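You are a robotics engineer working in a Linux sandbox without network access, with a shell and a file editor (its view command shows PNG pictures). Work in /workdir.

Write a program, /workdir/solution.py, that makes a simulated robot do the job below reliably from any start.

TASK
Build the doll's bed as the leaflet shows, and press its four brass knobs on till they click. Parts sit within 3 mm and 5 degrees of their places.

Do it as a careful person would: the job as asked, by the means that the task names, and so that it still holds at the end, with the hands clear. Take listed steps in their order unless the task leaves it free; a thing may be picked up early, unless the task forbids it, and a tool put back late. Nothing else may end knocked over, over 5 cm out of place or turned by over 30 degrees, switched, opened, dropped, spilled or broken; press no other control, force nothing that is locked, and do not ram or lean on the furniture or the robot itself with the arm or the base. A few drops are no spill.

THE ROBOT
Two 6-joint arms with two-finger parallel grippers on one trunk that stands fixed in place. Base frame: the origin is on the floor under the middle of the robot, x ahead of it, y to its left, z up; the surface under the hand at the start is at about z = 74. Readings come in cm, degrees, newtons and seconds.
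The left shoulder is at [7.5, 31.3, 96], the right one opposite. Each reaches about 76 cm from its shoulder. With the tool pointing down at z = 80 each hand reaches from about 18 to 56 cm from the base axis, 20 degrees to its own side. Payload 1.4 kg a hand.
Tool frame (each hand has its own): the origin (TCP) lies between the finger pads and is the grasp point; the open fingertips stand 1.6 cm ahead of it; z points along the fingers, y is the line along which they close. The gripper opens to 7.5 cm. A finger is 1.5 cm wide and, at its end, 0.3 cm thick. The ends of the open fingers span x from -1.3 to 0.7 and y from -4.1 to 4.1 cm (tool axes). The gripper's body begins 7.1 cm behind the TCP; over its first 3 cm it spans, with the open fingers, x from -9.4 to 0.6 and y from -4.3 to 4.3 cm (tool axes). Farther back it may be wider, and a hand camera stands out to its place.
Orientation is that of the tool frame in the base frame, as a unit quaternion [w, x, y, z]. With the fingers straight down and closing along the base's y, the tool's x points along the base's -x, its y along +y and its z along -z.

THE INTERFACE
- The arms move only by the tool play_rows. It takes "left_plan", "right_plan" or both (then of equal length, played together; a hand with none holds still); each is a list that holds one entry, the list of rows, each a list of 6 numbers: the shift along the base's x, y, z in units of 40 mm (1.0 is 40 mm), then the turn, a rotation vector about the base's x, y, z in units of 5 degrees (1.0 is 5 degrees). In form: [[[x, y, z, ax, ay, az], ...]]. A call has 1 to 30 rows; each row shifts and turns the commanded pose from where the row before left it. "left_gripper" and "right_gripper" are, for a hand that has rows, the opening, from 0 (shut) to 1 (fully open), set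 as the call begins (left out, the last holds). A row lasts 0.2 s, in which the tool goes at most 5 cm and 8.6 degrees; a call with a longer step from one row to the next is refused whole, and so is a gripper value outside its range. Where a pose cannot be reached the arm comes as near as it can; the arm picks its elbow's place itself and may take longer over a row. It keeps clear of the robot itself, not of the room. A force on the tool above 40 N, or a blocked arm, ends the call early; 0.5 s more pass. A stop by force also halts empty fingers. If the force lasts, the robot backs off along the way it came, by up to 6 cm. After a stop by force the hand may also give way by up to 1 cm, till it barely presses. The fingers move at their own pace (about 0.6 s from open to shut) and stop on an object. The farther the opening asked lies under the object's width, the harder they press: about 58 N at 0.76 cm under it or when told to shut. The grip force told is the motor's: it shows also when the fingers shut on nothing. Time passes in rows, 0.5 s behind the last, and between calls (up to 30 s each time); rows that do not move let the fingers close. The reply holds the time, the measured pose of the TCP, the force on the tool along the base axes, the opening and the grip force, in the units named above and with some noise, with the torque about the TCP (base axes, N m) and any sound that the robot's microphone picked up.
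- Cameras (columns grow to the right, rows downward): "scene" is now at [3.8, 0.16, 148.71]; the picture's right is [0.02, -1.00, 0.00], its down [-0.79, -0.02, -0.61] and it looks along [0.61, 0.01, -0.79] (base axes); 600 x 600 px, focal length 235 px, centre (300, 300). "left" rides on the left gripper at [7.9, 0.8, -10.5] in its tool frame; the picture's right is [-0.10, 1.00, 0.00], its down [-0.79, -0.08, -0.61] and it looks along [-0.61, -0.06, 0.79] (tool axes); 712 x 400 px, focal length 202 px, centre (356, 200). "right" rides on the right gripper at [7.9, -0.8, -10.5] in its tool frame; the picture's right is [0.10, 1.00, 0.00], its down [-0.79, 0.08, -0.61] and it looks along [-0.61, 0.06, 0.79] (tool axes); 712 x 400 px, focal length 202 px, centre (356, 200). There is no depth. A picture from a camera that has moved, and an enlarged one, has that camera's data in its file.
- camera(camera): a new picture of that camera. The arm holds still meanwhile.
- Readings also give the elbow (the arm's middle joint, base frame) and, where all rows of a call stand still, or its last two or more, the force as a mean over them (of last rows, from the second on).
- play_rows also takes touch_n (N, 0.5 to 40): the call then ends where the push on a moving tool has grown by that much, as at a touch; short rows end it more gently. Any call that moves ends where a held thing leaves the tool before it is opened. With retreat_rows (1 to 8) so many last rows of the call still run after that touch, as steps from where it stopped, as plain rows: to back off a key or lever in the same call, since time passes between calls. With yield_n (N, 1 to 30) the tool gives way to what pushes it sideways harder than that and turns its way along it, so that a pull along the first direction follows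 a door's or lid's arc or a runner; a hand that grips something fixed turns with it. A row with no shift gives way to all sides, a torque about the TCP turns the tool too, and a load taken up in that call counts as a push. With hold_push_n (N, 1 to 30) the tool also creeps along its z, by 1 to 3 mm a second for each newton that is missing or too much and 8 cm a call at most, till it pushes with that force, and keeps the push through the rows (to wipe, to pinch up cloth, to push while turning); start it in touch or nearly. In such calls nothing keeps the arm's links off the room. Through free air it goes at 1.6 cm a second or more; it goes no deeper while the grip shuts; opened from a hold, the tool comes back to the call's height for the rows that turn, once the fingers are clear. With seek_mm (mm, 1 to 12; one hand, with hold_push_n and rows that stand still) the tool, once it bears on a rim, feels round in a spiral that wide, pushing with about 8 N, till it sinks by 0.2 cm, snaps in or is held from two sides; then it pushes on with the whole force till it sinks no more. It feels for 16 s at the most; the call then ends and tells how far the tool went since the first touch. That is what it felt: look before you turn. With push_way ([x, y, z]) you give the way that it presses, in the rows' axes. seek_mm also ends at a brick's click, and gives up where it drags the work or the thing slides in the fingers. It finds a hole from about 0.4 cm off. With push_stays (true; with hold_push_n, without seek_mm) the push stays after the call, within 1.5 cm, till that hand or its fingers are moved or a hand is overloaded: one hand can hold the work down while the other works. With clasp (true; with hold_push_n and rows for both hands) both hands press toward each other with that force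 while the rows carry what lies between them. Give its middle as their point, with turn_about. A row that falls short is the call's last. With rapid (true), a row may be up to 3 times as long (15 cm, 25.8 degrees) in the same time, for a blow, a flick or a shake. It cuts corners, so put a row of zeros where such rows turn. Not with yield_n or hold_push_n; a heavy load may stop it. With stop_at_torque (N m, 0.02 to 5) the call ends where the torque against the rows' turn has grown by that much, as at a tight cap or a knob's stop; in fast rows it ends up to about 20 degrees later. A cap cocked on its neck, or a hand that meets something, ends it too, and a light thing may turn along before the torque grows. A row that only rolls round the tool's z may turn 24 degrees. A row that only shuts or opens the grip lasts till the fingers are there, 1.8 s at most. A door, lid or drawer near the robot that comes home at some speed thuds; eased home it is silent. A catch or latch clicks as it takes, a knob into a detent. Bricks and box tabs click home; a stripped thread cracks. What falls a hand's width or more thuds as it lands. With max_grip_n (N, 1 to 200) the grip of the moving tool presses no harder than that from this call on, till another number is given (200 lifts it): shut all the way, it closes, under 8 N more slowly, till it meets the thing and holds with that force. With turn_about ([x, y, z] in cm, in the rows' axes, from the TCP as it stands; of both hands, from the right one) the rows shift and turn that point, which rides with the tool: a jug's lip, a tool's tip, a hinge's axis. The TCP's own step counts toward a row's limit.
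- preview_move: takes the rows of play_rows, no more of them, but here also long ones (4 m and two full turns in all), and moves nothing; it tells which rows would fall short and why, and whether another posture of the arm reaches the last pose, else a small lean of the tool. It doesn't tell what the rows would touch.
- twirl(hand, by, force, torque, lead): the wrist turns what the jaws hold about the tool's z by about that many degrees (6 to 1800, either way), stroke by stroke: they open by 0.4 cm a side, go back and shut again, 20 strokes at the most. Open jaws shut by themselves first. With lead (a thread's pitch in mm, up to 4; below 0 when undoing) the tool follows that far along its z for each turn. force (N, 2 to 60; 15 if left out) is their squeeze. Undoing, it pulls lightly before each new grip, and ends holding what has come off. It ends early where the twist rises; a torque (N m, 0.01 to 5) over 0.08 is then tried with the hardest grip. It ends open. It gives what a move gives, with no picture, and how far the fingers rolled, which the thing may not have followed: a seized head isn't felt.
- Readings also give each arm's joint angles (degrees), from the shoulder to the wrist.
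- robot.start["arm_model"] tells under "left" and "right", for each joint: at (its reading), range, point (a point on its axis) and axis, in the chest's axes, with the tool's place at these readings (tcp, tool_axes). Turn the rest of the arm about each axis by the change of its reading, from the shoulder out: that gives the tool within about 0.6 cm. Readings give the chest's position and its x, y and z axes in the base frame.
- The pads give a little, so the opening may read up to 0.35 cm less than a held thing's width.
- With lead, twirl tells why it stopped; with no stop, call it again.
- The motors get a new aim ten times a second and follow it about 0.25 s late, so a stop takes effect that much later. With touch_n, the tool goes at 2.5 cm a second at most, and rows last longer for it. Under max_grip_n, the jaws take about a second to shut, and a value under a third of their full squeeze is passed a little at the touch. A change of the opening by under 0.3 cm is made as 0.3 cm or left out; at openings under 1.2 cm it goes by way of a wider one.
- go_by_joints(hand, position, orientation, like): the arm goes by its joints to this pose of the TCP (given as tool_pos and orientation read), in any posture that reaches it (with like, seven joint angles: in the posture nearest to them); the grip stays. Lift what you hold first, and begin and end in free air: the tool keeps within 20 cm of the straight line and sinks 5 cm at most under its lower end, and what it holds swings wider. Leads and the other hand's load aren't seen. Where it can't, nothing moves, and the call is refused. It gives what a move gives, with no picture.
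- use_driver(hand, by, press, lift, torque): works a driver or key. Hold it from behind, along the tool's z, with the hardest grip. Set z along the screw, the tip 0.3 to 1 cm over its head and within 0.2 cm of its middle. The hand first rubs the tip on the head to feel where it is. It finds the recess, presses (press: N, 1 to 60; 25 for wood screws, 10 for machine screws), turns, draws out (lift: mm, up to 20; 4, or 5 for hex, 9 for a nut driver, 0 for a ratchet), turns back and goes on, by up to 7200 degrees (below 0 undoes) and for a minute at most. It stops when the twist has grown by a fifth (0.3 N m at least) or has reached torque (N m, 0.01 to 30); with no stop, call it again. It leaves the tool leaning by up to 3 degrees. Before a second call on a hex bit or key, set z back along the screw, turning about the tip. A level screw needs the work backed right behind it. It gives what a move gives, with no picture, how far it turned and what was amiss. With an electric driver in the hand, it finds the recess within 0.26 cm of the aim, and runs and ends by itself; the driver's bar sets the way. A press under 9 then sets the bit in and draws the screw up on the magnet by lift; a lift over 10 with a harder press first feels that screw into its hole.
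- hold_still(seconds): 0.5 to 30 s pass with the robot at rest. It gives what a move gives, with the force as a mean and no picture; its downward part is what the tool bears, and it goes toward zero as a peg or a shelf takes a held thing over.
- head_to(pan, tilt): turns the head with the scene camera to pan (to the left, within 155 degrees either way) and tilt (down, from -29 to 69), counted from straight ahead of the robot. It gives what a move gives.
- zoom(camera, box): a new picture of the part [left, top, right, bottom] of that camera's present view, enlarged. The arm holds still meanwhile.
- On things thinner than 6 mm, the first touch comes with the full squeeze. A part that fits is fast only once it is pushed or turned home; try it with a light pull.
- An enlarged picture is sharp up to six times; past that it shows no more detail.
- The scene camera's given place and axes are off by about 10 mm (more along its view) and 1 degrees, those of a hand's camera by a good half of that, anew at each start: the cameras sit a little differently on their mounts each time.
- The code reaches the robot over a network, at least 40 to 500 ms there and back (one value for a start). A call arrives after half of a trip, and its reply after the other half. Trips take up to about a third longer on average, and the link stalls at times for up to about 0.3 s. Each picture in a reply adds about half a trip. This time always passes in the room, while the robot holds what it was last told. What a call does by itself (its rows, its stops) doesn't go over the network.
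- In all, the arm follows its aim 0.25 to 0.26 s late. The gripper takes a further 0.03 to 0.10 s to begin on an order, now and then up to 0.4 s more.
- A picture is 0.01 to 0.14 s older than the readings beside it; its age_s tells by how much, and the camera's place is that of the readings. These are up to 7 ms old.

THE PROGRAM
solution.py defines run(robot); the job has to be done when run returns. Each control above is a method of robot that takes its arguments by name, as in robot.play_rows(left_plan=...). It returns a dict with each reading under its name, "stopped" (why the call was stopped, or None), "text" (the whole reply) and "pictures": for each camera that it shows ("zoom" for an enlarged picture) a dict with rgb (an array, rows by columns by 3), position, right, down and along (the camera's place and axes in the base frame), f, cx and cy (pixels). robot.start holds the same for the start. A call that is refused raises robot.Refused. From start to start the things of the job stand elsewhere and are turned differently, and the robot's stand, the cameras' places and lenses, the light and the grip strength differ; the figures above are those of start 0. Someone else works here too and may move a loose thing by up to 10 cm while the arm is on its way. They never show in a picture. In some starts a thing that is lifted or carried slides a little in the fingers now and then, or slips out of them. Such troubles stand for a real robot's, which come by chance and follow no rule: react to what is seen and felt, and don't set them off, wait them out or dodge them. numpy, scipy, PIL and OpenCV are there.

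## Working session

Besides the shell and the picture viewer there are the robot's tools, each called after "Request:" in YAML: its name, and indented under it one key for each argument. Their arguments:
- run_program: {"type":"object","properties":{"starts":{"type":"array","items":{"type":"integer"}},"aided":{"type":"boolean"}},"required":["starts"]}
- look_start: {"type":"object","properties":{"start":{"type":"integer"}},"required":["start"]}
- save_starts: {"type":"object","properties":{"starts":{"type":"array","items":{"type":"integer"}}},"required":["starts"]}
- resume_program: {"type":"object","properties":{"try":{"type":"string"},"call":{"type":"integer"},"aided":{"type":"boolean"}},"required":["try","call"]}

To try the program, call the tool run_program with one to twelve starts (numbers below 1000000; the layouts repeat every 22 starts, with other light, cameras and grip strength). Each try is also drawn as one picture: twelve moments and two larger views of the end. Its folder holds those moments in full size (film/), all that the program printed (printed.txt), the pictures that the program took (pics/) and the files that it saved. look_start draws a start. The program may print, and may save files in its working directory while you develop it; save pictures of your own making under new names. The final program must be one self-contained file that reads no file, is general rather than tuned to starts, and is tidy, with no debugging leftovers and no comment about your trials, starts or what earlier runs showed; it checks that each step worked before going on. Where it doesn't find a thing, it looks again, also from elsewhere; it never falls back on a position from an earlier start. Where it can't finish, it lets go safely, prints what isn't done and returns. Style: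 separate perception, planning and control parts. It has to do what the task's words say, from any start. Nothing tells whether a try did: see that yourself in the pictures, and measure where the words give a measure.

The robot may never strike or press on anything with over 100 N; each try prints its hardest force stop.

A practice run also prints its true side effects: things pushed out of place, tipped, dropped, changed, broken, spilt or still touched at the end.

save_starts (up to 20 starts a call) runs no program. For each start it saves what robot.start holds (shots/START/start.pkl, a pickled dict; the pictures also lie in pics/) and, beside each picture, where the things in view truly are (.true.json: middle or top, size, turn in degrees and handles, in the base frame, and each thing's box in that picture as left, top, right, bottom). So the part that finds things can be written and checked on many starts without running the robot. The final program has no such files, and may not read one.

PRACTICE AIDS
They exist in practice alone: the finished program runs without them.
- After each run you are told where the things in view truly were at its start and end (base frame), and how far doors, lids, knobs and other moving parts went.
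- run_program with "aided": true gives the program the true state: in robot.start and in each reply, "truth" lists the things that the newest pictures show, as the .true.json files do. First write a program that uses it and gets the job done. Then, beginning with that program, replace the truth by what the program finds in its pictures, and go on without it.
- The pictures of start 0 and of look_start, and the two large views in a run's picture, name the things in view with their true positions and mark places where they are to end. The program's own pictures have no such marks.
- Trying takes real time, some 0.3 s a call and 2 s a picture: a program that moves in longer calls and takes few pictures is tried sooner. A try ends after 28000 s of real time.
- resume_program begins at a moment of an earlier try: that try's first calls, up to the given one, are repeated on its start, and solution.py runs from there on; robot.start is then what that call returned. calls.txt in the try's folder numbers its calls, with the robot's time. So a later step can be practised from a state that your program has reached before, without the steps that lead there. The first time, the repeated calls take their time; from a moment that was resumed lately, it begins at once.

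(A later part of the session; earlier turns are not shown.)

```bash
cd /workdir; cat src/g_plan.py
```

```text
# ======================================================================================
# Planning: reach, clearance, routes and the order of moves
# ======================================================================================

class Carry:
    """One pick and put: the tool's pose at the pick, and the part's pose when let go."""

    def __init__(self, part, arm, grasp, pick, release, cost):
        self.part, self.arm, self.grasp, self.pick, self.release = part, arm, grasp, pick, release
        self.cost, self.settled = cost, None


def cheapest(carries):
    return min((carry for carry in carries if carry), key=lambda carry: carry.cost, default=None)


def gap_between(part, bodies):
    balls = part.solid.balls
    return (box_gaps(part.pose(balls[:, :3]), bodies) - balls[:, 3]).min()


def stacked(poses):
    return np.array([pose.p for pose in poses]), np.array([pose.R for pose in poses])


def chained(a, b):
    """Each pose of one stack chained with each of another."""
    return (a[0][..., None, :] + np.einsum("...ij,nj->...ni", a[1], b[0]), a[1][..., None, :, :] @ b[1])


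class Planner:
    LIFT, LOW_LIFT, FALL = 5.0, 2.8, 0.2
    PLAY = 0.55
    LOW_MARGIN, HIGH_MARGIN = np.array([4, 4, 15, 4, 4, 4]), np.array([4, 4, 9, 4, 4, 4])
    TRANSIT_GAP = 2.2
    BEAM = screen((-6, 6, -10, 10, 0, 70))  # along the scene camera's line of sight
    HAND_ROOM = screen((-10, 12, -5, 5, -20, 2))

    def __init__(self, world):
        self.world = world
        behind = BOARD_HALF[0] + 2
        keep_out = screen((behind, 70, -25, 25, -1, 8), (behind + 2, 70, -25, 25, -1, 27),
                          (behind + 2, 70, -80, 80, -1, 4), (-60, 70, -100, -70, -1, 100))
        self.fixtures = [Frame(Pose(), world.board, keep_out),
                         Frame(Pose(), None, screen(*(np.transpose(b).ravel() for b in TRUNK_BOXES)))]
        self.slots, self.reserved, self.random = [], [], np.random.default_rng(0)

    def obstacles(self, *without):
        return [thing for thing in self.world.things if thing not in without] + self.fixtures

    @contextlib.contextmanager
    def only(self, parts):
        """Plans as if there were no other parts than these."""
        everything, self.world.parts = self.world.parts, parts
        yield
        self.world.parts = everything

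    def last_slot(self, kind):
        return [slot for slot in self.slots if slot.kind == kind][-1]

    def ghosts(self, slots):
        """The parts that the bed still lacks, as bodies in their places."""
        return [Frame(slot.pose, None, SOLIDS[slot.kind]) for slot in slots if slot.part is None]

    def _gaps(self, centres, radii, obstacles, floor):
        """Least distance of each set of balls from the obstacles and from what they stand on."""
        flat = centres.reshape(-1, 3)
        low, high = flat.min(0), flat.max(0)
        near = [body for body in obstacles if norm(np.clip(middle := body.pose(body.solid.centre), low, high) - middle)
                < body.solid.radius + 10]
        gaps = box_gaps(centres, near)
        if floor:
            table = centres[..., 2] - self.world.board.pose.p[2] + BOARD_THICK
            gaps = np.minimum(gaps, np.minimum(table, box_gaps(centres, [self.world.board])) + 0.15)
        return (gaps - radii).min(-1)

    def clearance(self, arm, q, opening, obstacles, load=None, floor=True):
        """Least gap of the arm at these readings; its bulkier parts count as larger than they are."""
        places, axes = arm.calibration.chain(q)
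        hand = gripper_balls(opening)
        hand[:, 3] += 0.5 * (hand[:, 2] < -4.5)
        if load is not None:
            hand = np.vstack([hand, np.c_[load.local(load.solid.balls[:, :3]), load.solid.balls[:, 3]]])
        sets = [(places[-1], axes[-1], hand)] + [(places[k], axes[k], balls + (0, 0, 0, 1))
                                                 for k, balls in LINK_BALLS.items()]
        centres = np.concatenate([p[..., None, :] + balls[:, :3] @ np.swapaxes(R, -1, -2) for p, R, balls in sets], -2)
        return self._gaps(centres, np.concatenate([balls[:, 3] for *_, balls in sets]), obstacles, floor)

    def _strain(self, arm, q):
        room = np.minimum(q - arm.linkage.low - self.LOW_MARGIN, arm.linkage.high - self.HIGH_MARGIN - q)
        room = np.nan_to_num(room, nan=-1).min(-1)
        return np.where(room > 0, ramp(room, 14, 0), np.inf)

    def rate(self, arm, p, R, opening, width, rise, obstacles=None):
        """Cost of coming down by `rise` to each tool pose and closing there; without obstacles, an estimate."""
        cost = np.full(p.shape[:-1], np.inf)
        corners = box(-0.5, 0.6, -opening / 2, opening / 2, TIP_Z, TIP_Z)[::2]
        corners = np.vstack([corners, box(-9.8, 0.6, -4.9, 4.9, -5.4, -5.4)[::2], (12, 0, -10.5)])
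        lowest = p[..., 2] + (R[..., 2, :] @ corners.T).min(-1)
        pick = (lowest > floor_at(self.world.board, p[..., 0], p[..., 1]) - 0.9 * (obstacles is not None)) & (R[..., 2, 2] < 0.3)
        p, R = p[pick], R[pick]
        qs = [arm.calibration.solve(p + EZ * rise * share, R) for share in (0, 1)]
        own = np.maximum(*(self._strain(arm, q) for q in qs))
        own += ramp(np.linalg.norm(p - arm.linkage.base, axis=1), 40, 70) + np.nan_to_num(ramp(qs[0][:, 2], 50, 37))
        within = np.isfinite(own)
        if obstacles is not None and within.any():
            low, high = (q[within] for q in qs)
            gap = self.clearance(arm, np.array([low, (2 * low + high) / 3, high]), opening, obstacles).min(0)
            gap = np.minimum(gap, self.clearance(arm, low, width, []))
            own[within] += np.where(gap > 0.2, 2 * ramp(gap, 0.55, 0.2), np.inf)
        cost[pick] = own
        return cost

    def options(self, arm, kind, grasps, poses, rise, obstacles=None, picking=False):
        """For each pose of a part and each grasp: the least cost, and the symmetry that gives it."""
        turns, extra = zip(*symmetries(kind))
        p, R = chained(chained(stacked(poses), stacked(turns)),
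                       stacked([grasp.approach if picking else grasp.local for grasp in grasps]))
        jaws = [((grasp.span if picking else grasp.width) + 2 * self.PLAY, grasp.width) for grasp in grasps]
        cost = np.zeros(p.shape[:-1])
        for jaw in set(jaws):
            same = np.all(np.equal(jaws, jaw), 1)
            cost[..., same] = self.rate(arm, p[:, :, same], R[:, :, same], *jaw, rise, obstacles)
        cost += np.array(extra)[:, None]
        return cost.min(1), cost.argmin(1)

    def picks(self, part, arm, grasps, obstacles, rise=LIFT):
        """The grasps that can take a part as it lies, each with its cost and tool pose, best first."""
        if not grasps:
            return []
        cost, turn = self.options(arm, part.kind, grasps, [part.pose], rise, obstacles, picking=True)
        turns = symmetries(part.kind)
        return sorted(((c + grasp.cost, grasp, part.pose @ turns[k][0] @ grasp.approach)
                       for c, k, grasp in zip(cost[0], turn[0], grasps) if np.isfinite(c)), key=first)

    def _carry(self, part, arm, picks, pose, rise, obstacles):
        if not picks:
            return None
        put, turn = self.options(arm, part.kind, [grasp for _, grasp, _ in picks], [pose], rise, obstacles)
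        k = np.argmin(total := put[0] + [cost for cost, _, _ in picks])
        release = pose @ symmetries(part.kind)[turn[0, k]][0]
        return Carry(part, arm, *picks[k][1:], release, total[k]) if np.isfinite(total[k]) else None

    @staticmethod
    def _grasps(part, rough):
        return (rough_grasps if rough else grasps_of)(part.kind, nearest_roll(part.kind, part.pose))

    def direct(self, part, slot, rough=False, ghosts=(), exact=True):
        """The cheapest way of taking a part to its slot in one grip, or None."""
        if rough and part.kind == "knob":
            return None
        grasps = self._grasps(part, rough)
        at_pick, at_put = (self.obstacles(*w) + list(ghosts) if exact else None for w in ((), (part,)))
        return cheapest(self._carry(part, arm, self.picks(part, arm, grasps, at_pick), slot.pose,
                                    HOVER[part.kind], at_put) for arm in self.world.arms)

    def handle(self, part, ghosts=()):
        """The best grasp on a part of the bed, to press it or to shift it; or None."""
        grasps = pressing_grasps() if part.kind == "knob" else grasps_of(part.kind)
        return cheapest(Carry(part, arm, grasp, tool, part.pose, cost) for arm in self.world.arms for cost, grasp, tool
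                        in self.picks(part, arm, grasps, self.obstacles() + list(ghosts), self.LOW_LIFT)[:1])

    def straddle(self, rail, slot):
        """The best stand for the fingers about a rail that has to be shunted to its seat; or None."""
        pose, obstacles = slot.upright(rail.pose), self.obstacles(rail)
        for grasps in shunting_grasps(slot.hitch(rail.pose)):
            tools, width, carries = [pose @ grasp.local for grasp in grasps], grasps[0].width, []
            for arm in self.world.arms:
                costs = self.rate(arm, *stacked(tools), width + 3.3, width, self.LOW_LIFT, obstacles)
                carries += [Carry(rail, arm, grasp, tool, rail.pose, cost + grasp.cost)
                            for grasp, tool, cost in zip(grasps, tools, costs) if np.isfinite(cost)]
            if carries:
                return cheapest(carries)
        return None

    def room_before(self, kind):
        """What the bed takes up on the felt by the time that parts of a kind have their turn."""
        if family(kind) == "end" or kind == "rail" and self.slots[1].part is None:
            return self.ghosts(self.slots[:{"tall end": 0, "short end": 1, "rail": 2}[kind]])
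        middle = self.slots[0].pose.toward(self.slots[1].pose, 0.5)
        return [Frame(middle, None, screen((-9.6, 9.6, -16.1, 16.1, 0, 7.5)))] + self.ghosts(self.slots[:2])

    def _spots(self, part, obstacles, count=300):
        """Free places on the felt, each as the pose of letting go, the pose after, and a cost."""
        random, board, solid = self.random, self.world.board.pose, part.solid
        roll = nearest_roll(part.kind, part.pose)
        if part.kind == "knob":
            rolls, count = ([(90, 90), (117, 90), (132, 90)], count) if roll > 90 else ([(90, 90)], count // 2)
        elif part.family == "end" or roll == 0:
            rolls = [(0, 0)]
        else:
            rolls = [(roll - 53 * np.sign(roll), roll - 90 * np.sign(roll)), (roll, roll)]
        tries = count * (60 if part.kind == "rail" else 15)
        shares = random.random((tries, 2)) ** (1.6, 1)
        middles = board(np.c_[2 - BOARD_HALF + shares * (2 * BOARD_HALF - (9, 4)), np.zeros(tries)])
        yaws = random.uniform(0, 360, tries)
        lying = resting(part.kind, rot(EX, rolls[0][1]), 0, 0, 0)
        spread = lying(solid.balls[:, :3]) @ np.swapaxes(spin(2, yaws), 1, 2)
        borne = middles[:, None] + spread * (0.7 if part.kind in BARS else 1)
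        inside = np.all(np.abs(board.inv(borne)[..., :2]) < BOARD_HALF - 2, (1, 2))
        gaps = np.zeros(tries)
        gaps[inside] = np.min([box_gaps((middles[:, None] + spread)[inside] + EZ * rise, obstacles) - solid.balls[:, 3]
                               for rise in (0, self.LIFT)], (0, 2))
        spots = []
        for angles in rolls:
            topples = angles[0] != angles[1]
            for k in np.flatnonzero(gaps > 1.8 + 1.2 * topples)[:count // len(rolls)]:
                release, after = (resting(part.kind, rot(EZ, yaws[k]) @ rot(EX, roll), *middles[k]) for roll in angles)
                spots.append((release.shifted(EZ * self.FALL * (1 + topples)), after, 1.5 * ramp(gaps[k], 6, 1.8)))
        return spots

    def park(self, part, slot, rough=False, for_long=False):
        """A carry to a free place from which the part goes best to its slot, or None."""
        arms, kind = self.world.arms, part.kind
        picks = [self.picks(part, arm, self._grasps(part, rough), self.obstacles()) for arm in arms]
        bed = self.room_before(kind) + self.reserved if for_long else []
        spots = self._spots(part, self.obstacles(part) + bed) if any(picks) and part.family != "panel" else []
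        if not spots:
            return None
        release, settled, crowding = zip(*spots)
        earlier = self.ghosts(self.slots[:self.slots.index(slot)])
        fixed = self.obstacles(*self.world.loose(), self.world.holder) + earlier
        seated = Part(kind, slot.pose)
        puts = [self.picks(seated, arm, grasps_of(kind), fixed, HOVER[kind]) for arm in arms]

        def legs(ends, poses):
            cost = np.full((len(arms), len(poses)), np.inf)
            for k, (arm, own) in enumerate(zip(arms, ends)):
                if own:
                    before, grasps, _ = zip(*own[:14])
                    cost[k] = (self.options(arm, kind, grasps, poses, self.LIFT)[0] + before).min(1)
            return cost

        there, onward = legs(picks, release), legs(puts, settled)
        away = np.array([[norm((pose.p - arm.linkage.base)[:2]) for pose in settled] for arm in arms])
        detour = (12 + away.max(0) / 20 + 10 * ramp(away.min(0), 44, 62)
                  + [abs(nearest_roll(kind, pose)) / 15 * (kind != "knob") for pose in settled])
        hopeful, safe = (there.min(0) + ahead + crowding for ahead in (np.minimum(onward.min(0), detour), detour))
        best = None
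        for k in dict.fromkeys([*np.argsort(hopeful)[:40], *np.argsort(safe)[:20]]):
            if hopeful[k] >= (best.cost - 0.7 if best else np.inf):
                continue
            a, b = there[:, k].argmin(), onward[:, k].argmin()
            carry = self._carry(part, arms[a], picks[a][:30], release[k], self.LIFT, self.obstacles(part))
            after = Part(kind, settled[k])
            if carry and not (for_long and self.in_the_way(after)):
                again = self.picks(after, arms[b], [grasp for _, grasp, _ in puts[b]],
                                   self.obstacles(part) + earlier + [after])
                ahead = {grasp: cost - grasp.cost for cost, grasp, _ in puts[b]}
                carry.settled = settled[k]
                carry.cost += min([detour[k]] + [cost + ahead[grasp] for cost, grasp, _ in again]) + crowding[k]
                best = cheapest((best, carry))
        return best

    def put_aside(self, part, arm, origin, taken_at):
        """A carry that takes a held part to a free place on the felt, or back to where it lay.

        Where its grip allows neither, the tool goes back to where it took the part.
        """
        grasp, obstacles = Grasp(part.local.inv, arm.opening, 0), self.obstacles(part)
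        aloft = 50 * (origin.p[2] > self.world.BOARD_LEVEL + 2.5)
        spots = [((taken_at @ part.local).shifted(EZ * 2 * self.FALL), origin, 99),
                 (origin.shifted(EZ * self.FALL), origin, 1.5 + aloft)]
        spots += self._spots(part, obstacles + self.room_before(part.kind))
        cost, turn = self.options(arm, part.kind, [grasp], [spot[0] for spot in spots], self.LIFT, obstacles)
        k = np.argmin(cost[:, 0] + [spot[2] for spot in spots])
        carry = Carry(part, arm, grasp, None, spots[k][0] @ symmetries(part.kind)[turn[k, 0]][0], cost[k, 0])
        carry.settled = spots[k][1]
        return carry

    def next_carry(self, parts, slot, for_long=False):
        """The best next move toward filling a slot with one of these parts, or None."""
        best = None
        for parking, rough, extra in ((False, False, 0), (True, False, 2), (False, True, 2), (True, True, 5)):
            if best and best.cost < extra + 3 or for_long and not parking:
                continue
            carry = cheapest(self.park(part, slot, rough, for_long) if parking else self.direct(part, slot, rough)
                             for part in parts)
            if carry:
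                carry.cost += 2 * parking
            best = cheapest((best, carry))
        return best

    def hindrances(self, slot):
        """The other loose parts that keep the hands from those for a slot; the room that they take is reserved."""
        others = [part for part in self.world.loose() if part.kind != slot.kind and part.family != "panel"]
        with self.only([part for part in self.world.parts if part not in others]):
            carry = self.next_carry(self.world.loose(slot.kind), slot)
        if carry is None:
            return []
        tools = [carry.pick, carry.release @ carry.grasp.local]
        self.reserved = [Frame(tool, None, self.HAND_ROOM) for tool in tools]
        q, opening = carry.arm.calibration.solve(*stacked(tools)), carry.grasp.span + 2 * self.PLAY
        return [part for part in others if self.clearance(carry.arm, q, opening, [part], floor=False).min() < 0.5]

    def in_the_way(self, part):
        """Whether a loose part lies in the bed's room, or so near that it couldn't be taken later."""
        room = self.room_before(part.kind)
        gap = gap_between(part, room)
        if part.family in ("panel", "holder") or gap > 12:
            return False
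        if gap < (4 if part.family == "end" else 1.2):
            return True
        turn = self.slots.index(self.last_slot(part.kind)) - (part.kind == "rail" and self.slots[1].part is None)
        before = [Frame(slot.actual, None, SOLIDS[slot.kind]) for slot in self.slots[:turn]]
        fixed = self.obstacles(*self.world.parts)
        now, then = (min([9] + [pick[0] for arm in self.world.arms for pick in
                                self.picks(part, arm, self._grasps(part, False), fixed + bed)[:1]])
                     for bed in ([], before))
        return then > now + 3 or then == 9

    def choose_site(self):
        """Lays the bed along the board's near edge, where it takes the fewest moves to build."""
        board, ranked = self.world.board.pose, []
        for y in np.arange(-26, 26.1, 1.5):
            self.slots = bed_slots(board @ Pose((10.4 - BOARD_HALF[0], y, 0)))
            if max(abs(slot.pose.p[1]) for slot in self.slots[:2]) < 40:
                ranked.append((self._site_cost(), self.slots))
        ranked.sort(key=first)
        best = (np.inf, ranked[0][1])
        for cost, self.slots in ranked:
            if cost < best[0]:
                best = min(best, (cost + self._reach_cost(), self.slots), key=first)
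        self.slots = best[1]
        self.world.bed.local = self.slots[0].pose.toward(self.slots[1].pose, 0.5)

    def _site_cost(self):
        cost = 0.0
        for thing in self.world.things:
            weight = {"rail": 8, "end": 0, "panel": 100, "holder": 100}.get(thing.family, 4)
            if weight:
                gap = gap_between(thing, self.room_before(thing.kind))
                cost += weight * ramp(gap, 3.0 if weight == 100 else 6.0, 1.2)
            if thing.family in ("end", "rail", "slat"):
                carry = self.direct(thing, self.last_slot(thing.kind), exact=False)
                cost += min(carry.cost if carry else np.inf, 6)
        return cost

    def _reach_cost(self):
        """The cost of the steps that leave no choice: the far rail, the panels and the far knobs."""
        ends, rail = self.ghosts(self.slots[:2]), Part("rail", self.slots[2].pose)
        costs = [min([60] + [pick[0] for arm in self.world.arms for pick in
                             self.picks(rail, arm, grasps_of("rail"), ends + self.fixtures, HOVER["rail"])[:1]])]
        panels = self.world.loose("tall panel") + self.world.loose("short panel")
        for k, panel in enumerate(panels):
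            with self.only(panels[k:]):
                carry = self.direct(panel, self.last_slot(panel.kind), ghosts=ends)
            costs.append(carry.cost if carry else 60)
        for slot in self.slots[11:13]:
            with self.only([]):
                carry = self.handle(Part("knob", slot.pose), ends)
            costs.append(2.2 * carry.cost if carry else 60)
        return sum(costs)

    def vantage(self, arm, pose, opening, load=None):
        """Joint angles at or near a tool pose, with room for the errors that only a look takes away."""
        offsets = np.mgrid[-3:3.1:1.5, -3:3.1:1.5, 0:4.1:2].reshape(3, -1).T
        offsets = offsets[np.argsort(np.linalg.norm(offsets, axis=1))]
        q = arm.calibration.solve(pose.p + offsets * np.array([1, 0.5])[:, None, None], pose.R + 0 * offsets[..., None])
        within = np.all(arm.linkage.room(q) > 2, 0)
        if not within.any():
            return q[0, 0]
        gaps, midway = self.clearance(arm, q[:, within], opening, self.obstacles(load), load)
        merit = np.minimum(gaps, self.TRANSIT_GAP + 0.3) - 0.15 * np.linalg.norm(offsets[within], axis=1)
        merit -= 1.5 * ramp(q[0, within, 2], 40, 24)
        return q[0, within][np.argmax(merit - 5 * (midway < min(gaps[0], 1.0) - 0.1))]

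    def _other_arm(self, arm):
        return [body for other in self.world.arms if other is not arm for body in other.bodies]

    def lookout(self, arm, slot):
        """Joint angles from which the idle arm's camera sees a joint from the side, or None."""
        focus = joint_points(slot.kind, slot.gate) + EZ * 0.3
        middle, side = focus.mean(0), np.sign(arm.linkage.base[1])
        bearing, height, away, roll, askance = (values.ravel() for values in np.meshgrid(
            side * np.arange(45, 151, 15), (15, 25, 35, 47), (30, 38, 48, 60), (-45, 0, 45), (-32, 0, 32)))
        R = spin(2, bearing + 180) @ spin(1, 90 + height) @ spin(2, roll)
        ways, R = -R[..., 2], R @ spin(0, askance) @ rot(EY, 18)
        eyes = middle + ways * away[:, None]
        q = arm.calibration.solve(eyes - R @ arm.camera.local.p, R)
        sight = unit(self.world.scene.pose.p - middle)
        merit = np.linalg.norm(cross(ways, sight), axis=1) * np.minimum(1, 42 / away) - 0.15 * self._strain(arm, q)
        merit -= 0.05 * (askance != 0)
        if slot.kind in PANELS:  # seen squarely, a plate doesn't show how it is turned
            merit -= 0.36 * ramp(np.abs(ways @ slot.pose.R[:, 1]), 0.7, 1)
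        q, eyes, merit = (values[np.isfinite(merit)] for values in (q, eyes, merit))
        if not len(q):
            return None
        working = self._other_arm(arm)
        screens = working + [part for part in self.world.parts
                             if part.slot and part.slot not in slot.supports]
        points, eyes = np.tile(focus, (len(q), 1)), np.repeat(eyes, len(focus), 0)
        hidden = np.any([body.solid.hides(body.pose.inv(points), body.pose.inv(eyes), 0.4) for body in screens], 0)
        merit -= 0.6 * hidden.reshape(len(q), -1).mean(1) + 0.0008 * np.abs(q - arm.q).max(1)
        lowered = [Frame(body.pose.shifted(-EZ * HOVER[slot.kind]), None, body.solid) for body in working]
        beam = Frame(Pose(middle, swing(EZ, sight)), None, self.BEAM)
        rooms = [self.clearance(arm, q, arm.opening, bodies, floor=False)
                 for bodies in (self.obstacles(), working + lowered, [beam])]
        merit -= 0.2 * ramp(rooms[1], 9, 5) + 0.3 * ramp(rooms[2], 3, -2)
        clear = (rooms[0] > 3) & (rooms[1] > 5) & (rooms[2] > -2)
        return q[clear][np.argmax(merit[clear])] if clear.any() else None

    def route(self, arm, goal, opening, load=None):
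        """Joint waypoints from where the arm is to a goal, clear of everything; or None."""
        overhung = [body for body in self.fixtures[:1] if load is not None and gap_between(load, [body]) < 0.5]
        obstacles = [body for body in self.obstacles(load) if body not in overhung] + self._other_arm(arm)
        start = arm.q
        ends = self.clearance(arm, np.array([start, goal]), opening, obstacles, load)
        tools = [arm.calibration.pose(q) for q in (start, goal)]

        def raised(q, tool):
            upward = [arm.calibration.solve(tool.p + EZ * rise, tool.R) for rise in (4, 9, 15, 22)]
            upward = [[node] for node in upward if arm.linkage.room(node) > 3]
            tipped = [nodes + [(nodes or [q])[0] - (0, angle, 0, 0, 0, 0)]
                      for nodes in [[]] + upward[:2] for angle in (12, 24, 36)]
            outward = [[q + (angle * np.sign(arm.linkage.base[1]), 0, 0, 0, 0, 0)] for angle in (15, 30)]
            return [[q] + nodes for nodes in [[]] + upward + tipped + outward]

        def shortfall(a, b):
            key = a.tobytes() + b.tobytes()
            if key not in checked:
                qs = np.linspace(a, b, int(np.abs(b - a).max() / 2) + 2)
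                places = arm.calibration.chain(qs)[0][-1]
                needed = np.min([gap - 0.15 + 0.25 * np.maximum(np.linalg.norm(places - tool.p, axis=1) - 4, 0)
                                 for gap, tool in zip(ends, tools)], 0)
                checked[key] = np.max(np.minimum(needed, self.TRANSIT_GAP)
                                      - self.clearance(arm, qs, opening, obstacles, load))
            return checked[key]

        checked, paths = {}, []
        for a, b in itertools.product(raised(start, tools[0]), raised(goal, tools[1])):
            paths += [a + b[::-1], a + [rest_joints(arm)] + b[::-1]]
        paths.sort(key=lambda path: np.sum(np.linalg.norm(np.diff(path, axis=0) * (1, 1, 1, .6, .5, .3), axis=1) + 5))
        for allowed in (0.0, 0.7):
            for path in paths:
                legs = sorted(zip(path, path[1:]), key=lambda leg: np.abs(leg[1] - leg[0]).max())
                if all(shortfall(a, b) <= allowed for a, b in legs):
                    return path[1:]
        return wander(start, goal, lambda a, b: arm.linkage.room(b) > 0.5 and shortfall(a, b) <= 0.3)


def wander(start, goal, passable):
    """Waypoints from a start to a goal, found by growing a tree of free legs from each; or None."""
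    random, trees = np.random.default_rng(0), ([[start]], [[goal]])
    for count in range(500):
        own, other = trees[count % 2], trees[1 - count % 2]
        aim = random.normal(start + random.random() * (goal - start), 25)
        branch = min(own, key=lambda path: norm(path[-1] - aim))
        node = branch[-1] + unit(aim - branch[-1]) * random.uniform(5, 25)
        if passable(branch[-1], node):
            own.append(branch + [node])
            facing = min(other, key=lambda path: norm(path[-1] - node))
            if passable(node, facing[-1]):
                path, route = (own[-1] + facing[::-1])[::-1 if count % 2 else 1], []
                while len(path) > 1:
                    path = path[max([1] + [k for k in range(2, len(path)) if passable(path[0], path[k])]):]
                    route.append(path[0])
                return route
    return None


def rest_joints(arm):
    """Drawn back and up, so that the scene camera sees the whole board."""
    return np.array([5 * np.sign(arm.linkage.base[1]), -35, 85, 75, 0, 0.0])
```

```bash
cd /workdir; cat src/i_hand.py
```

```text
# ======================================================================================
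# Control: what a hand does with a part
# ======================================================================================

JOINT_SETS = np.array(list(itertools.product((False, True), repeat=6))[1:])


def best_nudge(rows, miss):
    """The step of the fewest and steadiest joints that takes away a miss (in tolerances)."""
    def trial(used):
        own, step = rows[:, used], np.zeros(6)
        step[used] = np.linalg.solve(own.T @ own + 0.15 * np.eye(used.sum()), own.T @ miss)
        left = miss - rows @ step
        scatter = np.sum((own * Drive.SCATTER[used]) ** 2)
        return left @ left + scatter + 0.15 * step @ step + 100 * max(0, np.abs(left).max() - 0.7), step

    return min(map(trial, JOINT_SETS), key=first)[1]


class Hand:
    GATE, BITES, DROP = 0.4, (0.45, 0.62), 0.3
    IN_GRIP = freedom((0.35, 0.06, 0.35), (0.8, 4, 0.8))
    BALL_IN_GRIP = freedom((0.25, 0.06, 0.25), 6)
    PUSHES, SURGES, ROCKING = (15, 19, 22, 24.5, 27, 30), (35, 42), (0.6, 0.8)

    def __init__(self, world, planner, arm):
        self.world, self.planner, self.arm, self.drive = world, planner, arm, arm.drive
        self.load, self.grasp, self.origin, self.taken_at = None, None, None, None

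    # ---- moving -----------------------------------------------------------------------

    def _checked(self, stopped):
        """Takes in what a move did, and notices a lost part or a stop."""
        self.world.update()
        if self.load is not None and self.arm.opening < self.grasp.width - 0.45:
            part, self.load = self.load, None
            if part.slot is None:
                self.world.forget(part)
            else:
                part.set_loose(level_with_slot(part))
            raise Setback(f"the {part.kind} left the fingers")
        if stopped:
            raise Setback(f"the arm stopped: {stopped}")

    def _joints_for(self, pose):
        """The joint angles for a tool pose, or for one close by if the arm can't quite reach it."""
        calibration, linkage = self.arm.calibration, self.arm.linkage
        q = np.clip(calibration.solve(pose.p, pose.R, nearest=True), linkage.low + 0.5, linkage.high - 0.5)
        if calibration.pose(q).gap_to(pose)[0] > 0.8:
            raise Setback("a pose is out of reach")
        return q

    def _reaches(self, pose):
        return self.arm.linkage.room(self.arm.calibration.solve(pose.p, pose.R)) > 0.5

    def travel(self, goal, opening=None):
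        """Goes round everything to these joint angles."""
        widest = max(opening or 0, self.arm.opening)
        route = self.arm.linkage.room(goal) > 0.5 and self.planner.route(self.arm, goal, widest, self.load)
        if not route:
            raise Setback("no way is clear")
        self._checked(self.drive.travel(route, opening))

    def go_near(self, pose, opening=None):
        self.travel(self.planner.vantage(self.arm, pose, opening or self.arm.opening, self.load), opening)

    def glide(self, *poses, speed=1.1, opening=None):
        """Takes the tool along straight lines through these poses, by `speed` cm a row."""
        path = []
        for a, b in zip((self.arm.tool.pose, *poses), poses):
            shift, turn = a.gap_to(b)
            path += [self._joints_for(a.toward(b, share)) for share in eased(max(shift, turn / 4) / speed)]
        self._checked(self.drive.follow(path, opening))

    def rise(self, height):
        """Goes straight up, as far as the arm reaches."""
        tool = self.arm.tool.pose
        within = list(filter(self._reaches, (tool.shifted(EZ * height * share) for share in (1, 0.8, 0.6, 0.4))))
        if within:
            self.glide(within[0])

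    def rest(self):
        if np.abs(self.arm.q - rest_joints(self.arm)).max() > 5:
            self.travel(rest_joints(self.arm))

    def face(self, slot):
        """Turns the hand's camera on a joint from the side; returns whether it could."""
        q = self.planner.lookout(self.arm, slot)
        route = q is not None and self.planner.route(self.arm, q, FULL_OPENING)
        if route:
            self._checked(self.drive.travel(route, FULL_OPENING))
        return bool(route)

    def _motion(self, points):
        """How points that ride on the tool move for a degree of each joint."""
        J = self.arm.linkage.jacobian(self.arm.q + self.arm.calibration.error(self.arm.q))
        return J[:3].T + cross(J[3:].T[None], (points - self.arm.tool.pose.p)[:, None])

    def _miss(self, body, goal, keys, above=0.0):
        """How the joints move key points, and how far those are off, in tolerances.

        A body that is to wait `above` its goal has to be where the shoulder alone would take it there.
        """
        points = body.pose(keys[:, :3])
        motion, miss = self._motion(points), goal(keys[:, :3]) - points
        if above:
            slant = motion[:, 1] / motion[:, 1, 2:] - EZ
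            miss = miss - slant * miss[:, 2:] + EZ * above
            motion = motion - slant[:, None] * motion[..., 2:]
        rows = np.swapaxes(motion @ goal.R / keys[:, None, 3:], 1, 2).reshape(-1, 6)
        return rows, (miss @ goal.R / keys[:, 3:]).ravel()

    def error(self, body, goal, keys, above=0.0):
        return np.abs(self._miss(body, goal, keys, above)[1]).max()

    def steer(self, body, goal, keys, above=0.0, slack=1.0, tries=8):
        """Nudges the joints till a body is at its goal; returns how many nudges that took."""
        errors = []
        for count in range(tries):
            rows, miss = self._miss(body, goal, keys, above)
            errors.append(np.abs(miss).max() / slack)
            caught = count > 2 and min(errors[-3:]) > max(2.5, 0.8 * errors[-4])
            if caught or errors[-1] <= 1 + 0.04 * count:
                return count
            self._checked(self.drive.follow([self.arm.q + best_nudge(rows / slack, miss / slack)]))
        return tries

    def _drag(self, shift):
        """Shifts the tool against friction: its aim runs on till it has followed."""
        q, start, way, lead = self.arm.q, self.arm.tool.pose, unit(shift), 0.0
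        step = self._joints_for(start.shifted(way)) - q
        ready = np.select([step > 0.4, step < -0.4], list(q + self.drive.leads(q)), self.drive.idle(q))
        for _ in range(14):
            left = (start.p + shift - self.arm.tool.pose.p) @ way
            if left < 0.05:
                break
            lead += min(left, 0.2)
            self._checked(self.drive.play([ready + lead * step] * 2))
        self._checked(self.drive.play([self.drive.idle(self.arm.q)]))

    def _dip(self, body, level):
        """Takes a body's origin to a level by the shoulder alone, the steadiest way up or down."""
        sign = np.sign(level - body.pose.p[2])
        for count in range(4):
            way = level - body.pose.p[2]
            if way * sign < 0.12:
                break
            step = (way + sign * 0.2 * count) / self._motion(body.pose.p[None])[0, 1, 2]
            path = [self.arm.q + (0, step * share, 0, 0, 0, 0) for share in (0.5, 1)]
            self._checked(self.drive.follow(path, adapt=False))

    def _roomiest(self, poses, width, obstacles):
        """The opening that leaves the fingers most room about a part of this width, and that room."""
        q = np.array([self.arm.calibration.solve(pose.p, pose.R) for pose in poses])
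        openings = width + np.array([0.9, 1.2, 1.6, 2.1, 2.8])
        heights = np.array([self.planner.clearance(self.arm, q[0], opening, []) for opening in openings])
        openings = openings[~(heights < min(0.4, heights[0] - 0.03))]
        gaps = [min(np.nan_to_num(self.planner.clearance(self.arm, q, opening, obstacles, floor=False)).min(),
                    (opening - width) / 2) for opening in openings]
        return openings[np.argmax(gaps)], max(gaps)

    # ---- taking -----------------------------------------------------------------------

    def _approach(self, part, pick, span, lift):
        """Comes down till the open fingers stand about a part; returns False if they have no room or reach."""
        poses = [pick.shifted(EZ * lift * share) for share in (0, 0.3, 0.6)]
        if not all(map(self._reaches, poses)):
            return False
        board = [self.world.board] * bool(part.corners()[:, 2].min() < self.world.BOARD_LEVEL - 0.5)
        opening, room = self._roomiest(poses, span, self.planner.obstacles(part) + board)
        if room < 0.05:
            return False
        stages = [min(lift, 3.2), 1.4] if room < 0.7 else []
        self.glide(pick.shifted(EZ * (lift - 0.6)), pick.shifted(EZ * (stages + [0])[0]), opening=opening)
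        for height, below in zip(stages, stages[1:] + [0]):
            self.steer(self.arm.tool, pick.shifted(EZ * height), FINGER_KEYS, slack=1.2, tries=3)
            self.glide(pick.shifted(EZ * below), speed=0.6)
        self.steer(self.arm.tool, pick, FINGER_KEYS, tries=6)
        if self.error(self.arm.tool, pick, FINGER_KEYS) > 2.5:
            self.rise(lift)
            raise Setback(f"something keeps the fingers from the {part.kind}")
        if board and self.arm.tool.pose.p[2] > pick.p[2] + 0.15:
            self._dip(self.arm.tool, self.arm.tool.pose.p[2] + 0.2)
        return True

    def _close_on(self, part, grasp, pick):
        self._checked(self.drive.grip(0))
        if not (1 if grasp.rough else grasp.width - 0.4) < self.arm.opening < grasp.width + 0.35:
            self._checked(self.drive.grip(grasp.span + 1.2))
            self.rise(self.planner.LIFT)
            raise Setback(f"the fingers didn't get the {part.kind}")
        off = self.arm.tool.pose.twist_to(pick).reshape(2, 3) @ self.arm.tool.pose.R
        part.parent, part.local = self.arm.tool, Pose(off[0] * (1, 0, 1), rot_vec(off[1] * EY)) @ grasp.local.inv
        part.doubt = self.BALL_IN_GRIP if part.kind == "knob" else self.IN_GRIP
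        self.load, self.origin = part, part.pose if grasp.rough else pick @ grasp.local.inv
        self.grasp, self.taken_at = Grasp(grasp.local, min(grasp.width, self.arm.opening + 0.05), 0), self.arm.tool.pose

    def take(self, carry):
        """Picks a part up; returns False if a close look finds it lying otherwise than planned for."""
        part, grasp, lift = carry.part, carry.grasp, self.planner.LIFT
        expected = part.pose
        self.go_near(carry.pick.shifted(EZ * lift), grasp.span + 2)
        if not self.world.inspect(part, self.arm):
            raise Setback(f"the {part.kind} isn't where it was")
        found = nearest_twin(part.kind, part.pose, expected)
        shift, turn = expected.gap_to(found)
        pick = found @ expected.inv @ carry.pick
        if shift > 2 or turn > 15 or not self._approach(part, pick, grasp.span, lift):
            return False
        self._close_on(part, grasp, pick)
        self.rise(lift)
        if part.kind in BARS:
            self._check_grip(self.world.fit([self.world.hand_view(self.arm)], {part: part.doubt}))
        return True

    def _check_grip(self, fit):
        if self.load.kind in BARS and self.world.slippage(self.load, fit) > 1.8:
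            raise Setback(f"the {self.load.kind} is held too far from where it should be")

    def _stand_over(self, carry, opening):
        """Looks at a part of the bed from just above; returns the tool's pose for working on it."""
        part, expected = carry.part, carry.part.pose
        self.go_near(carry.pick.shifted(EZ * self.planner.LOW_LIFT), opening)
        if self.world.study(self.arm, part.corners()).quality(part) < self.world.POOR + 0.2 * (part.kind == "knob"):
            if part.kind == "knob":
                self.world.forget(part)
            raise Setback(f"the {part.kind} isn't where it was put")
        if part.kind == "knob":
            return carry.pick.shifted(part.pose.p - expected.p)
        return nearest_twin(part.kind, part.pose, expected) @ expected.inv @ carry.pick

    def _reach_for(self, carry):
        """Brings the open fingers about a part of the bed; returns the tool's pose for it."""
        pick = self._stand_over(carry, carry.grasp.width + 2.4)
        if not self._approach(carry.part, pick, carry.grasp.width, self.planner.LOW_LIFT):
            raise Setback(f"the fingers can't get about the {carry.part.kind}")
        self.steer(self.arm.tool, pick, FINGER_KEYS, slack=0.6, tries=4)
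        return pick

    # ---- putting ----------------------------------------------------------------------

    def _tool_for(self, pose, height=0.0):
        return nearest_twin(self.load.kind, pose, self.load.pose).shifted(EZ * height) @ self.load.local.inv

    def bring(self, pose, height):
        """Carries the held part to some height over a pose."""
        tool = pose.shifted(EZ * height) @ self.load.local.inv
        shift, turn = self.arm.tool.pose.gap_to(tool)
        if norm((tool.p - self.arm.tool.pose.p)[:2]) < 1.5 and turn < 10:
            self.glide(tool)
        else:
            self.go_near(tool)

    def let_go(self, settled, height):
        """Opens the fingers and draws them up; the part is expected to come to rest at a pose."""
        part, tool = self.load, self.arm.tool.pose
        poses = [tool.shifted(EZ * height * share) for share in (0, 0.3, 0.6)]
        opening, _ = self._roomiest(poses, self.grasp.width, self.planner.obstacles(part))
        self.load = None
        part.set_loose(settled, 2.5)
        self._checked(self.drive.grip(opening))
        if abs(tool.R[2, 1]) > 0.4:  # the lower finger would take the part up again
            self.glide(tool.shifted(-1.6 * tool.R[:, 2]))
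        self.rise(height)

    def set_down(self, carry):
        part, lift = self.load, self.planner.LIFT
        self.bring(carry.release, lift)
        self.world.look(self.arm, {part: part.doubt})
        goal = self._tool_for(carry.release)
        self.glide(goal.shifted(EZ * (lift - 1)), goal)
        self.steer(self.arm.tool, goal, FINGER_KEYS * (1, 1, 1, 2, 3, 1), tries=3)
        self.let_go(carry.settled, lift)

    def _study(self, slot):
        """Looks closely at the held part and its joint."""
        part = self.load
        if part.family == "panel":
            part.local = flat_on_pads(part.local)
        focus = np.vstack([joint_points(part.kind, pose) for pose in (slot.gate, part.pose)])
        for leeway in (1, 3):
            fit = self.world.study(self.arm, focus, {part: part.doubt * leeway})
            if min(fit.quality(body) for body in [part] + [s.part for s in slot.supports]) > self.world.POOR:
                self._check_grip(fit)
                return
        raise Setback(f"the {part.kind} or its joint isn't where it should show")

    def _gate(self, slot):
        return nearest_twin(slot.kind, slot.gate, self.load.pose)

    def _line_up(self, slot):
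        """Brings the held part to wait just over its gate; returns whether a look finds it about there."""
        part, keys, errors = self.load, JOINT_KEYS[slot.kind], [np.inf]
        lift, above = (EZ * self.DROP, 0) if part.family == "end" else (0, self.GATE)
        for count in range(6):
            if self.steer(part, self._gate(slot).shifted(lift), keys, above):
                self._study(slot)
            errors.append(self.error(part, self._gate(slot).shifted(lift), keys, above))
            if errors[-1] < 1.4 + 0.15 * count or errors[-1] > 0.8 * errors[-2] > 2.8:
                break
        return errors[-1] < 3.5

    def _enter(self, slot):
        """Lowers the held part a little way through its gate; returns whether it went in."""
        part = self.load
        for bite in self.BITES:
            self._dip(part, slot.gate.p[2] - bite)
            self._study(slot)
            gate = self._gate(slot)
            off = (joint_points(part.kind, part.pose) - joint_points(part.kind, gate)) @ gate.R
            if off[:, 2].max() < -0.22 and np.abs(off[:, :2]).max() < 0.45:
                return True
            if off[:, 2].max() > -0.08:
                break
        self._dip(part, gate.p[2] + self.GATE)
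        self._study(slot)
        return False

    def _insert(self, slot):
        """Takes the held part from over its slot into its joint; returns whether it went."""
        part, clear = self.load, slot.top - slot.entry + 0.9
        self.drive.refresh()
        self._study(slot)
        self.glide(self._tool_for(slot.gate, clear + 1.0), self._tool_for(slot.gate, clear + 0.1))
        self._study(slot)
        self.steer(part, self._gate(slot), JOINT_KEYS[slot.kind], clear, slack=2.2, tries=4)
        for _ in range(4):
            if not self._line_up(slot):
                return False
            if part.family == "end" or self._enter(slot):
                return True
        return False

    def _back_out(self, slot):
        """Lifts the held part clear of its joint; if the bed comes along, puts both back."""
        part, low = self.load, self.arm.tool.pose
        height = part.pose.p[2] - slot.pose.p[2]
        self.rise(max(slot.hover - height, 0.5))
        fit = self.world.study(self.arm, joint_points(part.kind, slot.gate), {part: part.doubt * 2})
        if height < slot.entry and any(fit.quality(support.part) < self.world.POOR for support in slot.supports):
            self.glide(low)
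            self.let_go(part.pose, self.planner.LIFT)
            raise Setback(f"the {part.kind} stuck in its joint")

    def seat(self, slot):
        """Puts the held part in its slot and lets go, or else lifts it clear; returns which."""
        part, inside = self.load, False
        try:
            inside = self._insert(slot)
        finally:
            if self.load is not None and not inside:
                self._back_out(slot)
        if inside:
            height = part.pose.p[2] - slot.pose.p[2]
            if part.family == "panel":
                for level in np.linspace(height, 0.6, int(height / 3) + 2)[1:]:
                    self.glide(self._tool_for(slot.pose, level), speed=0.6)
            self.let_go(nearest_twin(part.kind, slot.pose, part.pose), self.planner.LIFT - 1.5 * (part.kind == "knob"))
        return inside

    # ---- working on the bed -----------------------------------------------------------

    def shunt(self, carry, slot):
        """Shifts a rail on the ends' bars till it drops, or presses it down if it rides on nothing.

        The fingers stand off-centre about a tooth and close by steps; the rail falls away from under them.
        """
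        rail, tool, axis = carry.part, self.arm.tool, np.argmax(np.abs(carry.pick.R[:, 1] @ slot.pose.R))
        pick = self._stand_over(carry, carry.grasp.width + (2.6 if axis else 1.8))
        hitch = slot.hitch(rail.pose, [axis])
        pick = pick.shifted(slot.shunt(rail.pose, hitch)) if hitch else pick
        self.glide(pick.shifted(EZ * 2.2), pick.shifted(EZ * 1.1))
        self.steer(tool, pick, FINGER_KEYS, above=0.9, slack=0.7, tries=5)
        if hitch:
            self._dip(tool, pick.p[2])
            for room in (1.4, 1.0, 0.6, 0.2, 0.7):
                self._checked(self.drive.grip(carry.grasp.width + room))
        else:
            self._dip(tool, pick.p[2] - 0.3 - (rail.pose.p - slot.pose.p)[2])
        self.rise(self.planner.LIFT)

    def square(self, carry, slot):
        """Shifts the end in a slot sideways into line: lifts it there, or drags it by its panel."""
        part, end, before = carry.part, slot.part, carry.part.pose
        self._close_on(part, carry.grasp, self._reach_for(carry))
        part.place(nearest_twin(part.kind, part.pose, before), self.arm.tool)
        try:
            for _ in range(5):
                self._study(part.slot)
                if abs(skew(slot)) < 0.06:
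                    break
                if part is end:
                    self.steer(end, slot.pose.shifted(EZ * self.DROP), JOINT_KEYS[end.kind], tries=4)
                else:
                    play = end.pose.inv(part.pose.p)[0]
                    self._drag(-skew(slot) * slot.pose.R[:, 0])
                    end.local = end.local @ Pose(EX * (end.pose.inv(part.pose.p)[0] - play))
        finally:
            if self.load is not None:
                self.let_go(level_with_slot(part), self.planner.LIFT)

    def press(self, carry, earlier):
        """Takes a knob that stands on its peg from above and bears down on it till it clicks."""
        self._reach_for(carry)
        self._checked(self.drive.grip(0))
        held = self.arm.opening
        if abs(held - carry.grasp.width) < 0.4:
            self.drive.bear_down(self.PUSHES, self.SURGES, self.ROCKING[earlier % 2] * rot(EZ, 137 * earlier) @ EX)
        self._checked(self.drive.grip(carry.grasp.width + 2))
        self.rise(self.planner.LOW_LIFT + 1)
        if held < 1:
            self.world.forget(carry.part)
            raise Setback("the knob isn't on its peg")
```

```bash
cd /workdir; cat src/j_job.py
```

```text
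# ======================================================================================
# The job
# ======================================================================================

class Job:
    SETBACKS, TRIES, PRESSES = 7, 24, 7
    SKEW = 0.22
    CLOSER_SKEW = {"short panel": 0.1, None: 0.15}  # while the short end can still be lifted, and at the end

    def __init__(self, robot):
        link = Link(robot)
        self.world = World(link, [Drive(link, side) for side in ("left", "right")])
        self.planner = Planner(self.world)
        self.hands = {arm: Hand(self.world, self.planner, arm) for arm in self.world.arms}
        self.clearings, self.presses, self.squarings = (collections.Counter() for _ in range(3))
        self.clicked, self.resited = set(), False

    @property
    def stage(self):
        return sum(slot.part is not None for slot in self.planner.slots)

    def rest(self, but=None):
        for arm, hand in self.hands.items():
            if arm is not but:
                hand.rest()

    def hand(self, arm):
        """One arm's hand, with the other arm out of its way."""
        self.rest(but=arm)
        return self.hands[arm]

    def prepare(self):
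        """Finds the board and the parts, and how the arms and their cameras truly stand."""
        world = self.world
        for arm in world.arms:
            arm.drive.anchor(arm.q - (0, 8, 0, 0, 0, 0))
            arm.drive.travel([rest_joints(arm)], FULL_OPENING)
        if not world.first_survey():
            raise Setback("the board isn't in sight")
        for arm in world.arms:
            side = np.sign(arm.linkage.base[1])
            for k, (x, y, z, yaw) in enumerate(((40, side * 10, 102, -side * 30),
                                                (42, np.clip(world.board.pose.p[1], -8, 8) + side * 28, 97, 0))):
                self.hand(arm).travel(arm.calibration.solve(np.array([x, y, z]), leaning(10, yaw)))
                picture = world.link.picture(arm.side)
                if k == 0:
                    arm.fit_camera([world.start_pictures[arm.side], picture])
                view = View(picture, arm.camera)
                world.fit([view])
                world.find_missing(view)
        self.planner.choose_site()

    def search(self, kind):
        """Looks for a missing part with each hand from above."""
        world = self.world
        for arm, y, x in itertools.product(world.arms, (30, 8, 52), (40, 28)):
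            q = arm.calibration.solve(np.array([x, y * np.sign(arm.linkage.base[1]), 103]), leaning(5))
            if world.missing(kind) and arm.linkage.room(q) > 3 and self.planner.route(arm, q, arm.opening):
                self.hand(arm).travel(q)
                world.find_missing(world.look(arm), every_way=True)

    def watch(self, slot, hand):
        """Has the other hand's camera watch the joint that one hand works at."""
        for arm, other in self.hands.items():
            if other is not hand and other.face(slot):
                self.world.look(arm)

    def put_away(self, hand):
        """Puts what a hand holds on the felt, or a panel back in its holder."""
        part = hand.load
        if part is not None and part.family == "panel":
            slot = holder_slot(part.kind, hand.origin)
            hand.bring(slot.pose, slot.hover)
            self.watch(slot, hand)
            if not hand.seat(slot):
                raise Setback(f"the {part.kind} doesn't go back in its holder")
        elif part is not None:
            hand.set_down(self.planner.put_aside(part, hand.arm, hand.origin, hand.taken_at))

    def take_stock(self):
        """After a setback: empties the hands, draws them back and checks where everything is."""
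        for arm, hand in self.hands.items():
            if hand.load is not None:
                self.put_away(self.hand(arm))
        self.rest()
        self.world.survey()
        ends, rails = self.planner.slots[:2], self.planner.slots[2:4]
        if not any(slot.part or self.riders(slot) for slot in rails):
            for slot, leeway in zip(ends, ((3.0, 6), (1.0, 4))):
                if slot.part and np.any(np.greater(slot.gap_to(slot.part.pose), leeway)):
                    slot.vacate()

    def check(self, part, slot, arm):
        """Looks whether a part that was let go sits in its slot; if it seems not to, again from the side."""
        expected = part.pose
        if not (self.world.confirm(part, slot, arm) or slot.guides(part.pose)):
            seen = part.pose
            self.hands[arm].face(slot)
            part.place(expected)
            if not (self.world.confirm(part, slot, arm) or slot.guides(part.pose)):
                part.place(seen)
                raise Setback(f"the {slot.name} isn't in its place")

    def move(self, carry, slot):
        """Takes a part to a free place, or to its slot while the other hand's camera watches.

        Returns False if the move has to be planned anew.
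        """
        hand = self.hand(carry.arm)
        if not hand.take(carry):
            return False
        if carry.settled is not None:
            hand.set_down(carry)
            return True
        hand.bring(carry.release, slot.hover)
        if slot.kind != "tall end":
            self.watch(slot, hand)
        if any(support.part is None for support in slot.supports):
            raise Setback(f"what bears the {slot.name} has moved")
        if not any(hand.seat(slot) for _ in range(3)):
            raise Setback(f"the {slot.name} doesn't go in")
        self.check(carry.part, slot, carry.arm)
        return True

    def make_room(self, parts):
        """Moves one of these parts out of the bed's way; returns whether it tried to."""
        for part in parts:
            slot = self.planner.last_slot(part.kind)
            carry = self.clearings[part] < 6 and self.planner.next_carry([part], slot, for_long=True)
            if carry:
                self.clearings[part] += 1
                self.clearings[part] += 2 * self.move(carry, slot)
                return True
        return False

    def fill(self, slot):
        """Makes one move toward filling a slot; until the frame stands, parts in its way go first."""
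        planner, loose = self.planner, self.world.loose
        blocking = list(filter(planner.in_the_way, loose())) if slot in planner.slots[:4] else []
        urgent = [part for part in blocking if part.kind == slot.kind]
        carry = planner.next_carry(urgent, slot) or planner.next_carry(loose(slot.kind), slot)
        blocking = [part for part in blocking if not (carry and part is carry.part)]
        if self.make_room(blocking):
            return
        if blocking and self.stage == 0 and not self.resited:
            self.resited = True
            planner.choose_site()
            return
        if carry is None and self.make_room(planner.hindrances(slot)):
            return
        if carry is None:
            for part in loose(slot.kind):
                if part.corners()[:, 2].min() < self.world.BOARD_LEVEL + 1:
                    self.world.forget(part)
            self.search(slot.kind)
            raise Setback(f"no {slot.kind} was within reach")
        self.move(carry, slot)

    def riders(self, slot):
        return [part for part in self.world.loose(slot.kind) if slot.guides(part.pose)]

    def shunt(self, slot):
        """Works the rail that lies in the ends' notches toward its seat."""
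        carry = self.planner.straddle(self.riders(slot)[0], slot)
        if carry is None:
            raise Setback(f"the {slot.name} can't be reached")
        self.hand(carry.arm).shunt(carry, slot)
        self.check(carry.part, slot, carry.arm)

    def square(self, slot):
        """Brings the short end back in line with the tall one."""
        panel = [other for other in self.planner.slots if other.kind == "short panel" and other.part]
        held = (panel + [slot])[0]
        carry = self.planner.handle(held.part)
        self.squarings[self.stage] += 1
        if carry is None:
            raise Setback(f"the {held.name} can't be reached")
        try:
            self.hand(carry.arm).square(carry, slot)
        finally:
            if held.part is not None and held.part.parent is None:
                self.check(carry.part, held, carry.arm)

    def press(self, slot):
        knob, clicks = slot.part, self.world.link.clicks
        carry = self.planner.handle(knob)
        if carry is None:
            raise Setback(f"the {slot.name} can't be reached from above")
        try:
            self.hand(carry.arm).press(carry, self.presses[knob])
        finally:
            if self.world.link.clicks > clicks:
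                self.clicked.add(knob)
        self.presses[knob] += 1
        self.world.study(carry.arm, knob.corners())

    def unclicked(self):
        """The slots whose knob stands on its peg, but hasn't been heard to snap on."""
        return [slot for slot in self.planner.slots
                if slot.kind == "knob" and slot.part and slot.part not in self.clicked]

    def next_step(self):
        """The first thing that the bed still needs, as a method and a slot; or None."""
        slots = self.planner.slots
        empty = [slot for slot in slots if slot.part is None]
        for slot in self.unclicked():
            if self.presses[slot.part] < self.PRESSES:
                return self.press, slot
        if empty and self.riders(empty[0]):
            return self.shunt, empty[0]
        closer = self.CLOSER_SKEW.get(empty[0].kind if empty else None, self.SKEW)
        if slots[0].part and slots[1].part and abs(skew(slots[1])) > (
                closer if self.squarings[self.stage] < 2 else self.SKEW):
            return self.square, slots[1]
        return (self.fill, empty[0]) if empty else None

    def build(self):
        """Builds the bed in the leaflet's order, till it is done or a step has failed too often."""
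        self.prepare()
        setbacks, tries, unsure = collections.Counter(), collections.Counter(), False
        while unsure or self.next_step():
            stage = self.stage
            tries[stage] += 1
            if setbacks[stage] > self.SETBACKS or tries[stage] > self.TRIES:
                return
            try:
                if unsure:
                    self.take_stock()
                else:
                    step, slot = self.next_step()
                    step(slot)
                unsure = False
            except (Setback, ValueError) as setback:
                print(f"Setback: {setback}.")
                setbacks[stage] += 1
                unsure = True

    def undone(self):
        """What the bed still lacks, in words."""
        slots = self.planner.slots
        if not slots:
            return ["nothing is built"]
        lacks = [f"the {slot.name} isn't in" for slot in slots if slot.part is None]
        lacks += [f"the {slot.name} hasn't clicked" for slot in self.unclicked()]
        askew = slots[0].part and slots[1].part and abs(skew(slots[1])) > 0.3
        return lacks + ["the bed is askew"] * bool(askew)

    def withdraw(self):
        """Leaves the hands empty and clear of the bed, as far as that can be done."""
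        for hand in self.hands.values():
            try:
                self.put_away(hand)
                hand.rest()
            except Setback as setback:
                print(f"Setback: {setback}.")


def run(robot):
    job = Job(robot)
    try:
        job.build()
    except Exception as trouble:  # whatever it was, the hands still have to let go
        print(f"Stopped: {trouble}.")
    job.withdraw()
    lacks = job.undone()
    print("Not done: " + "; ".join(lacks) + "." if lacks else "The bed is built and all four knobs have clicked.")
```

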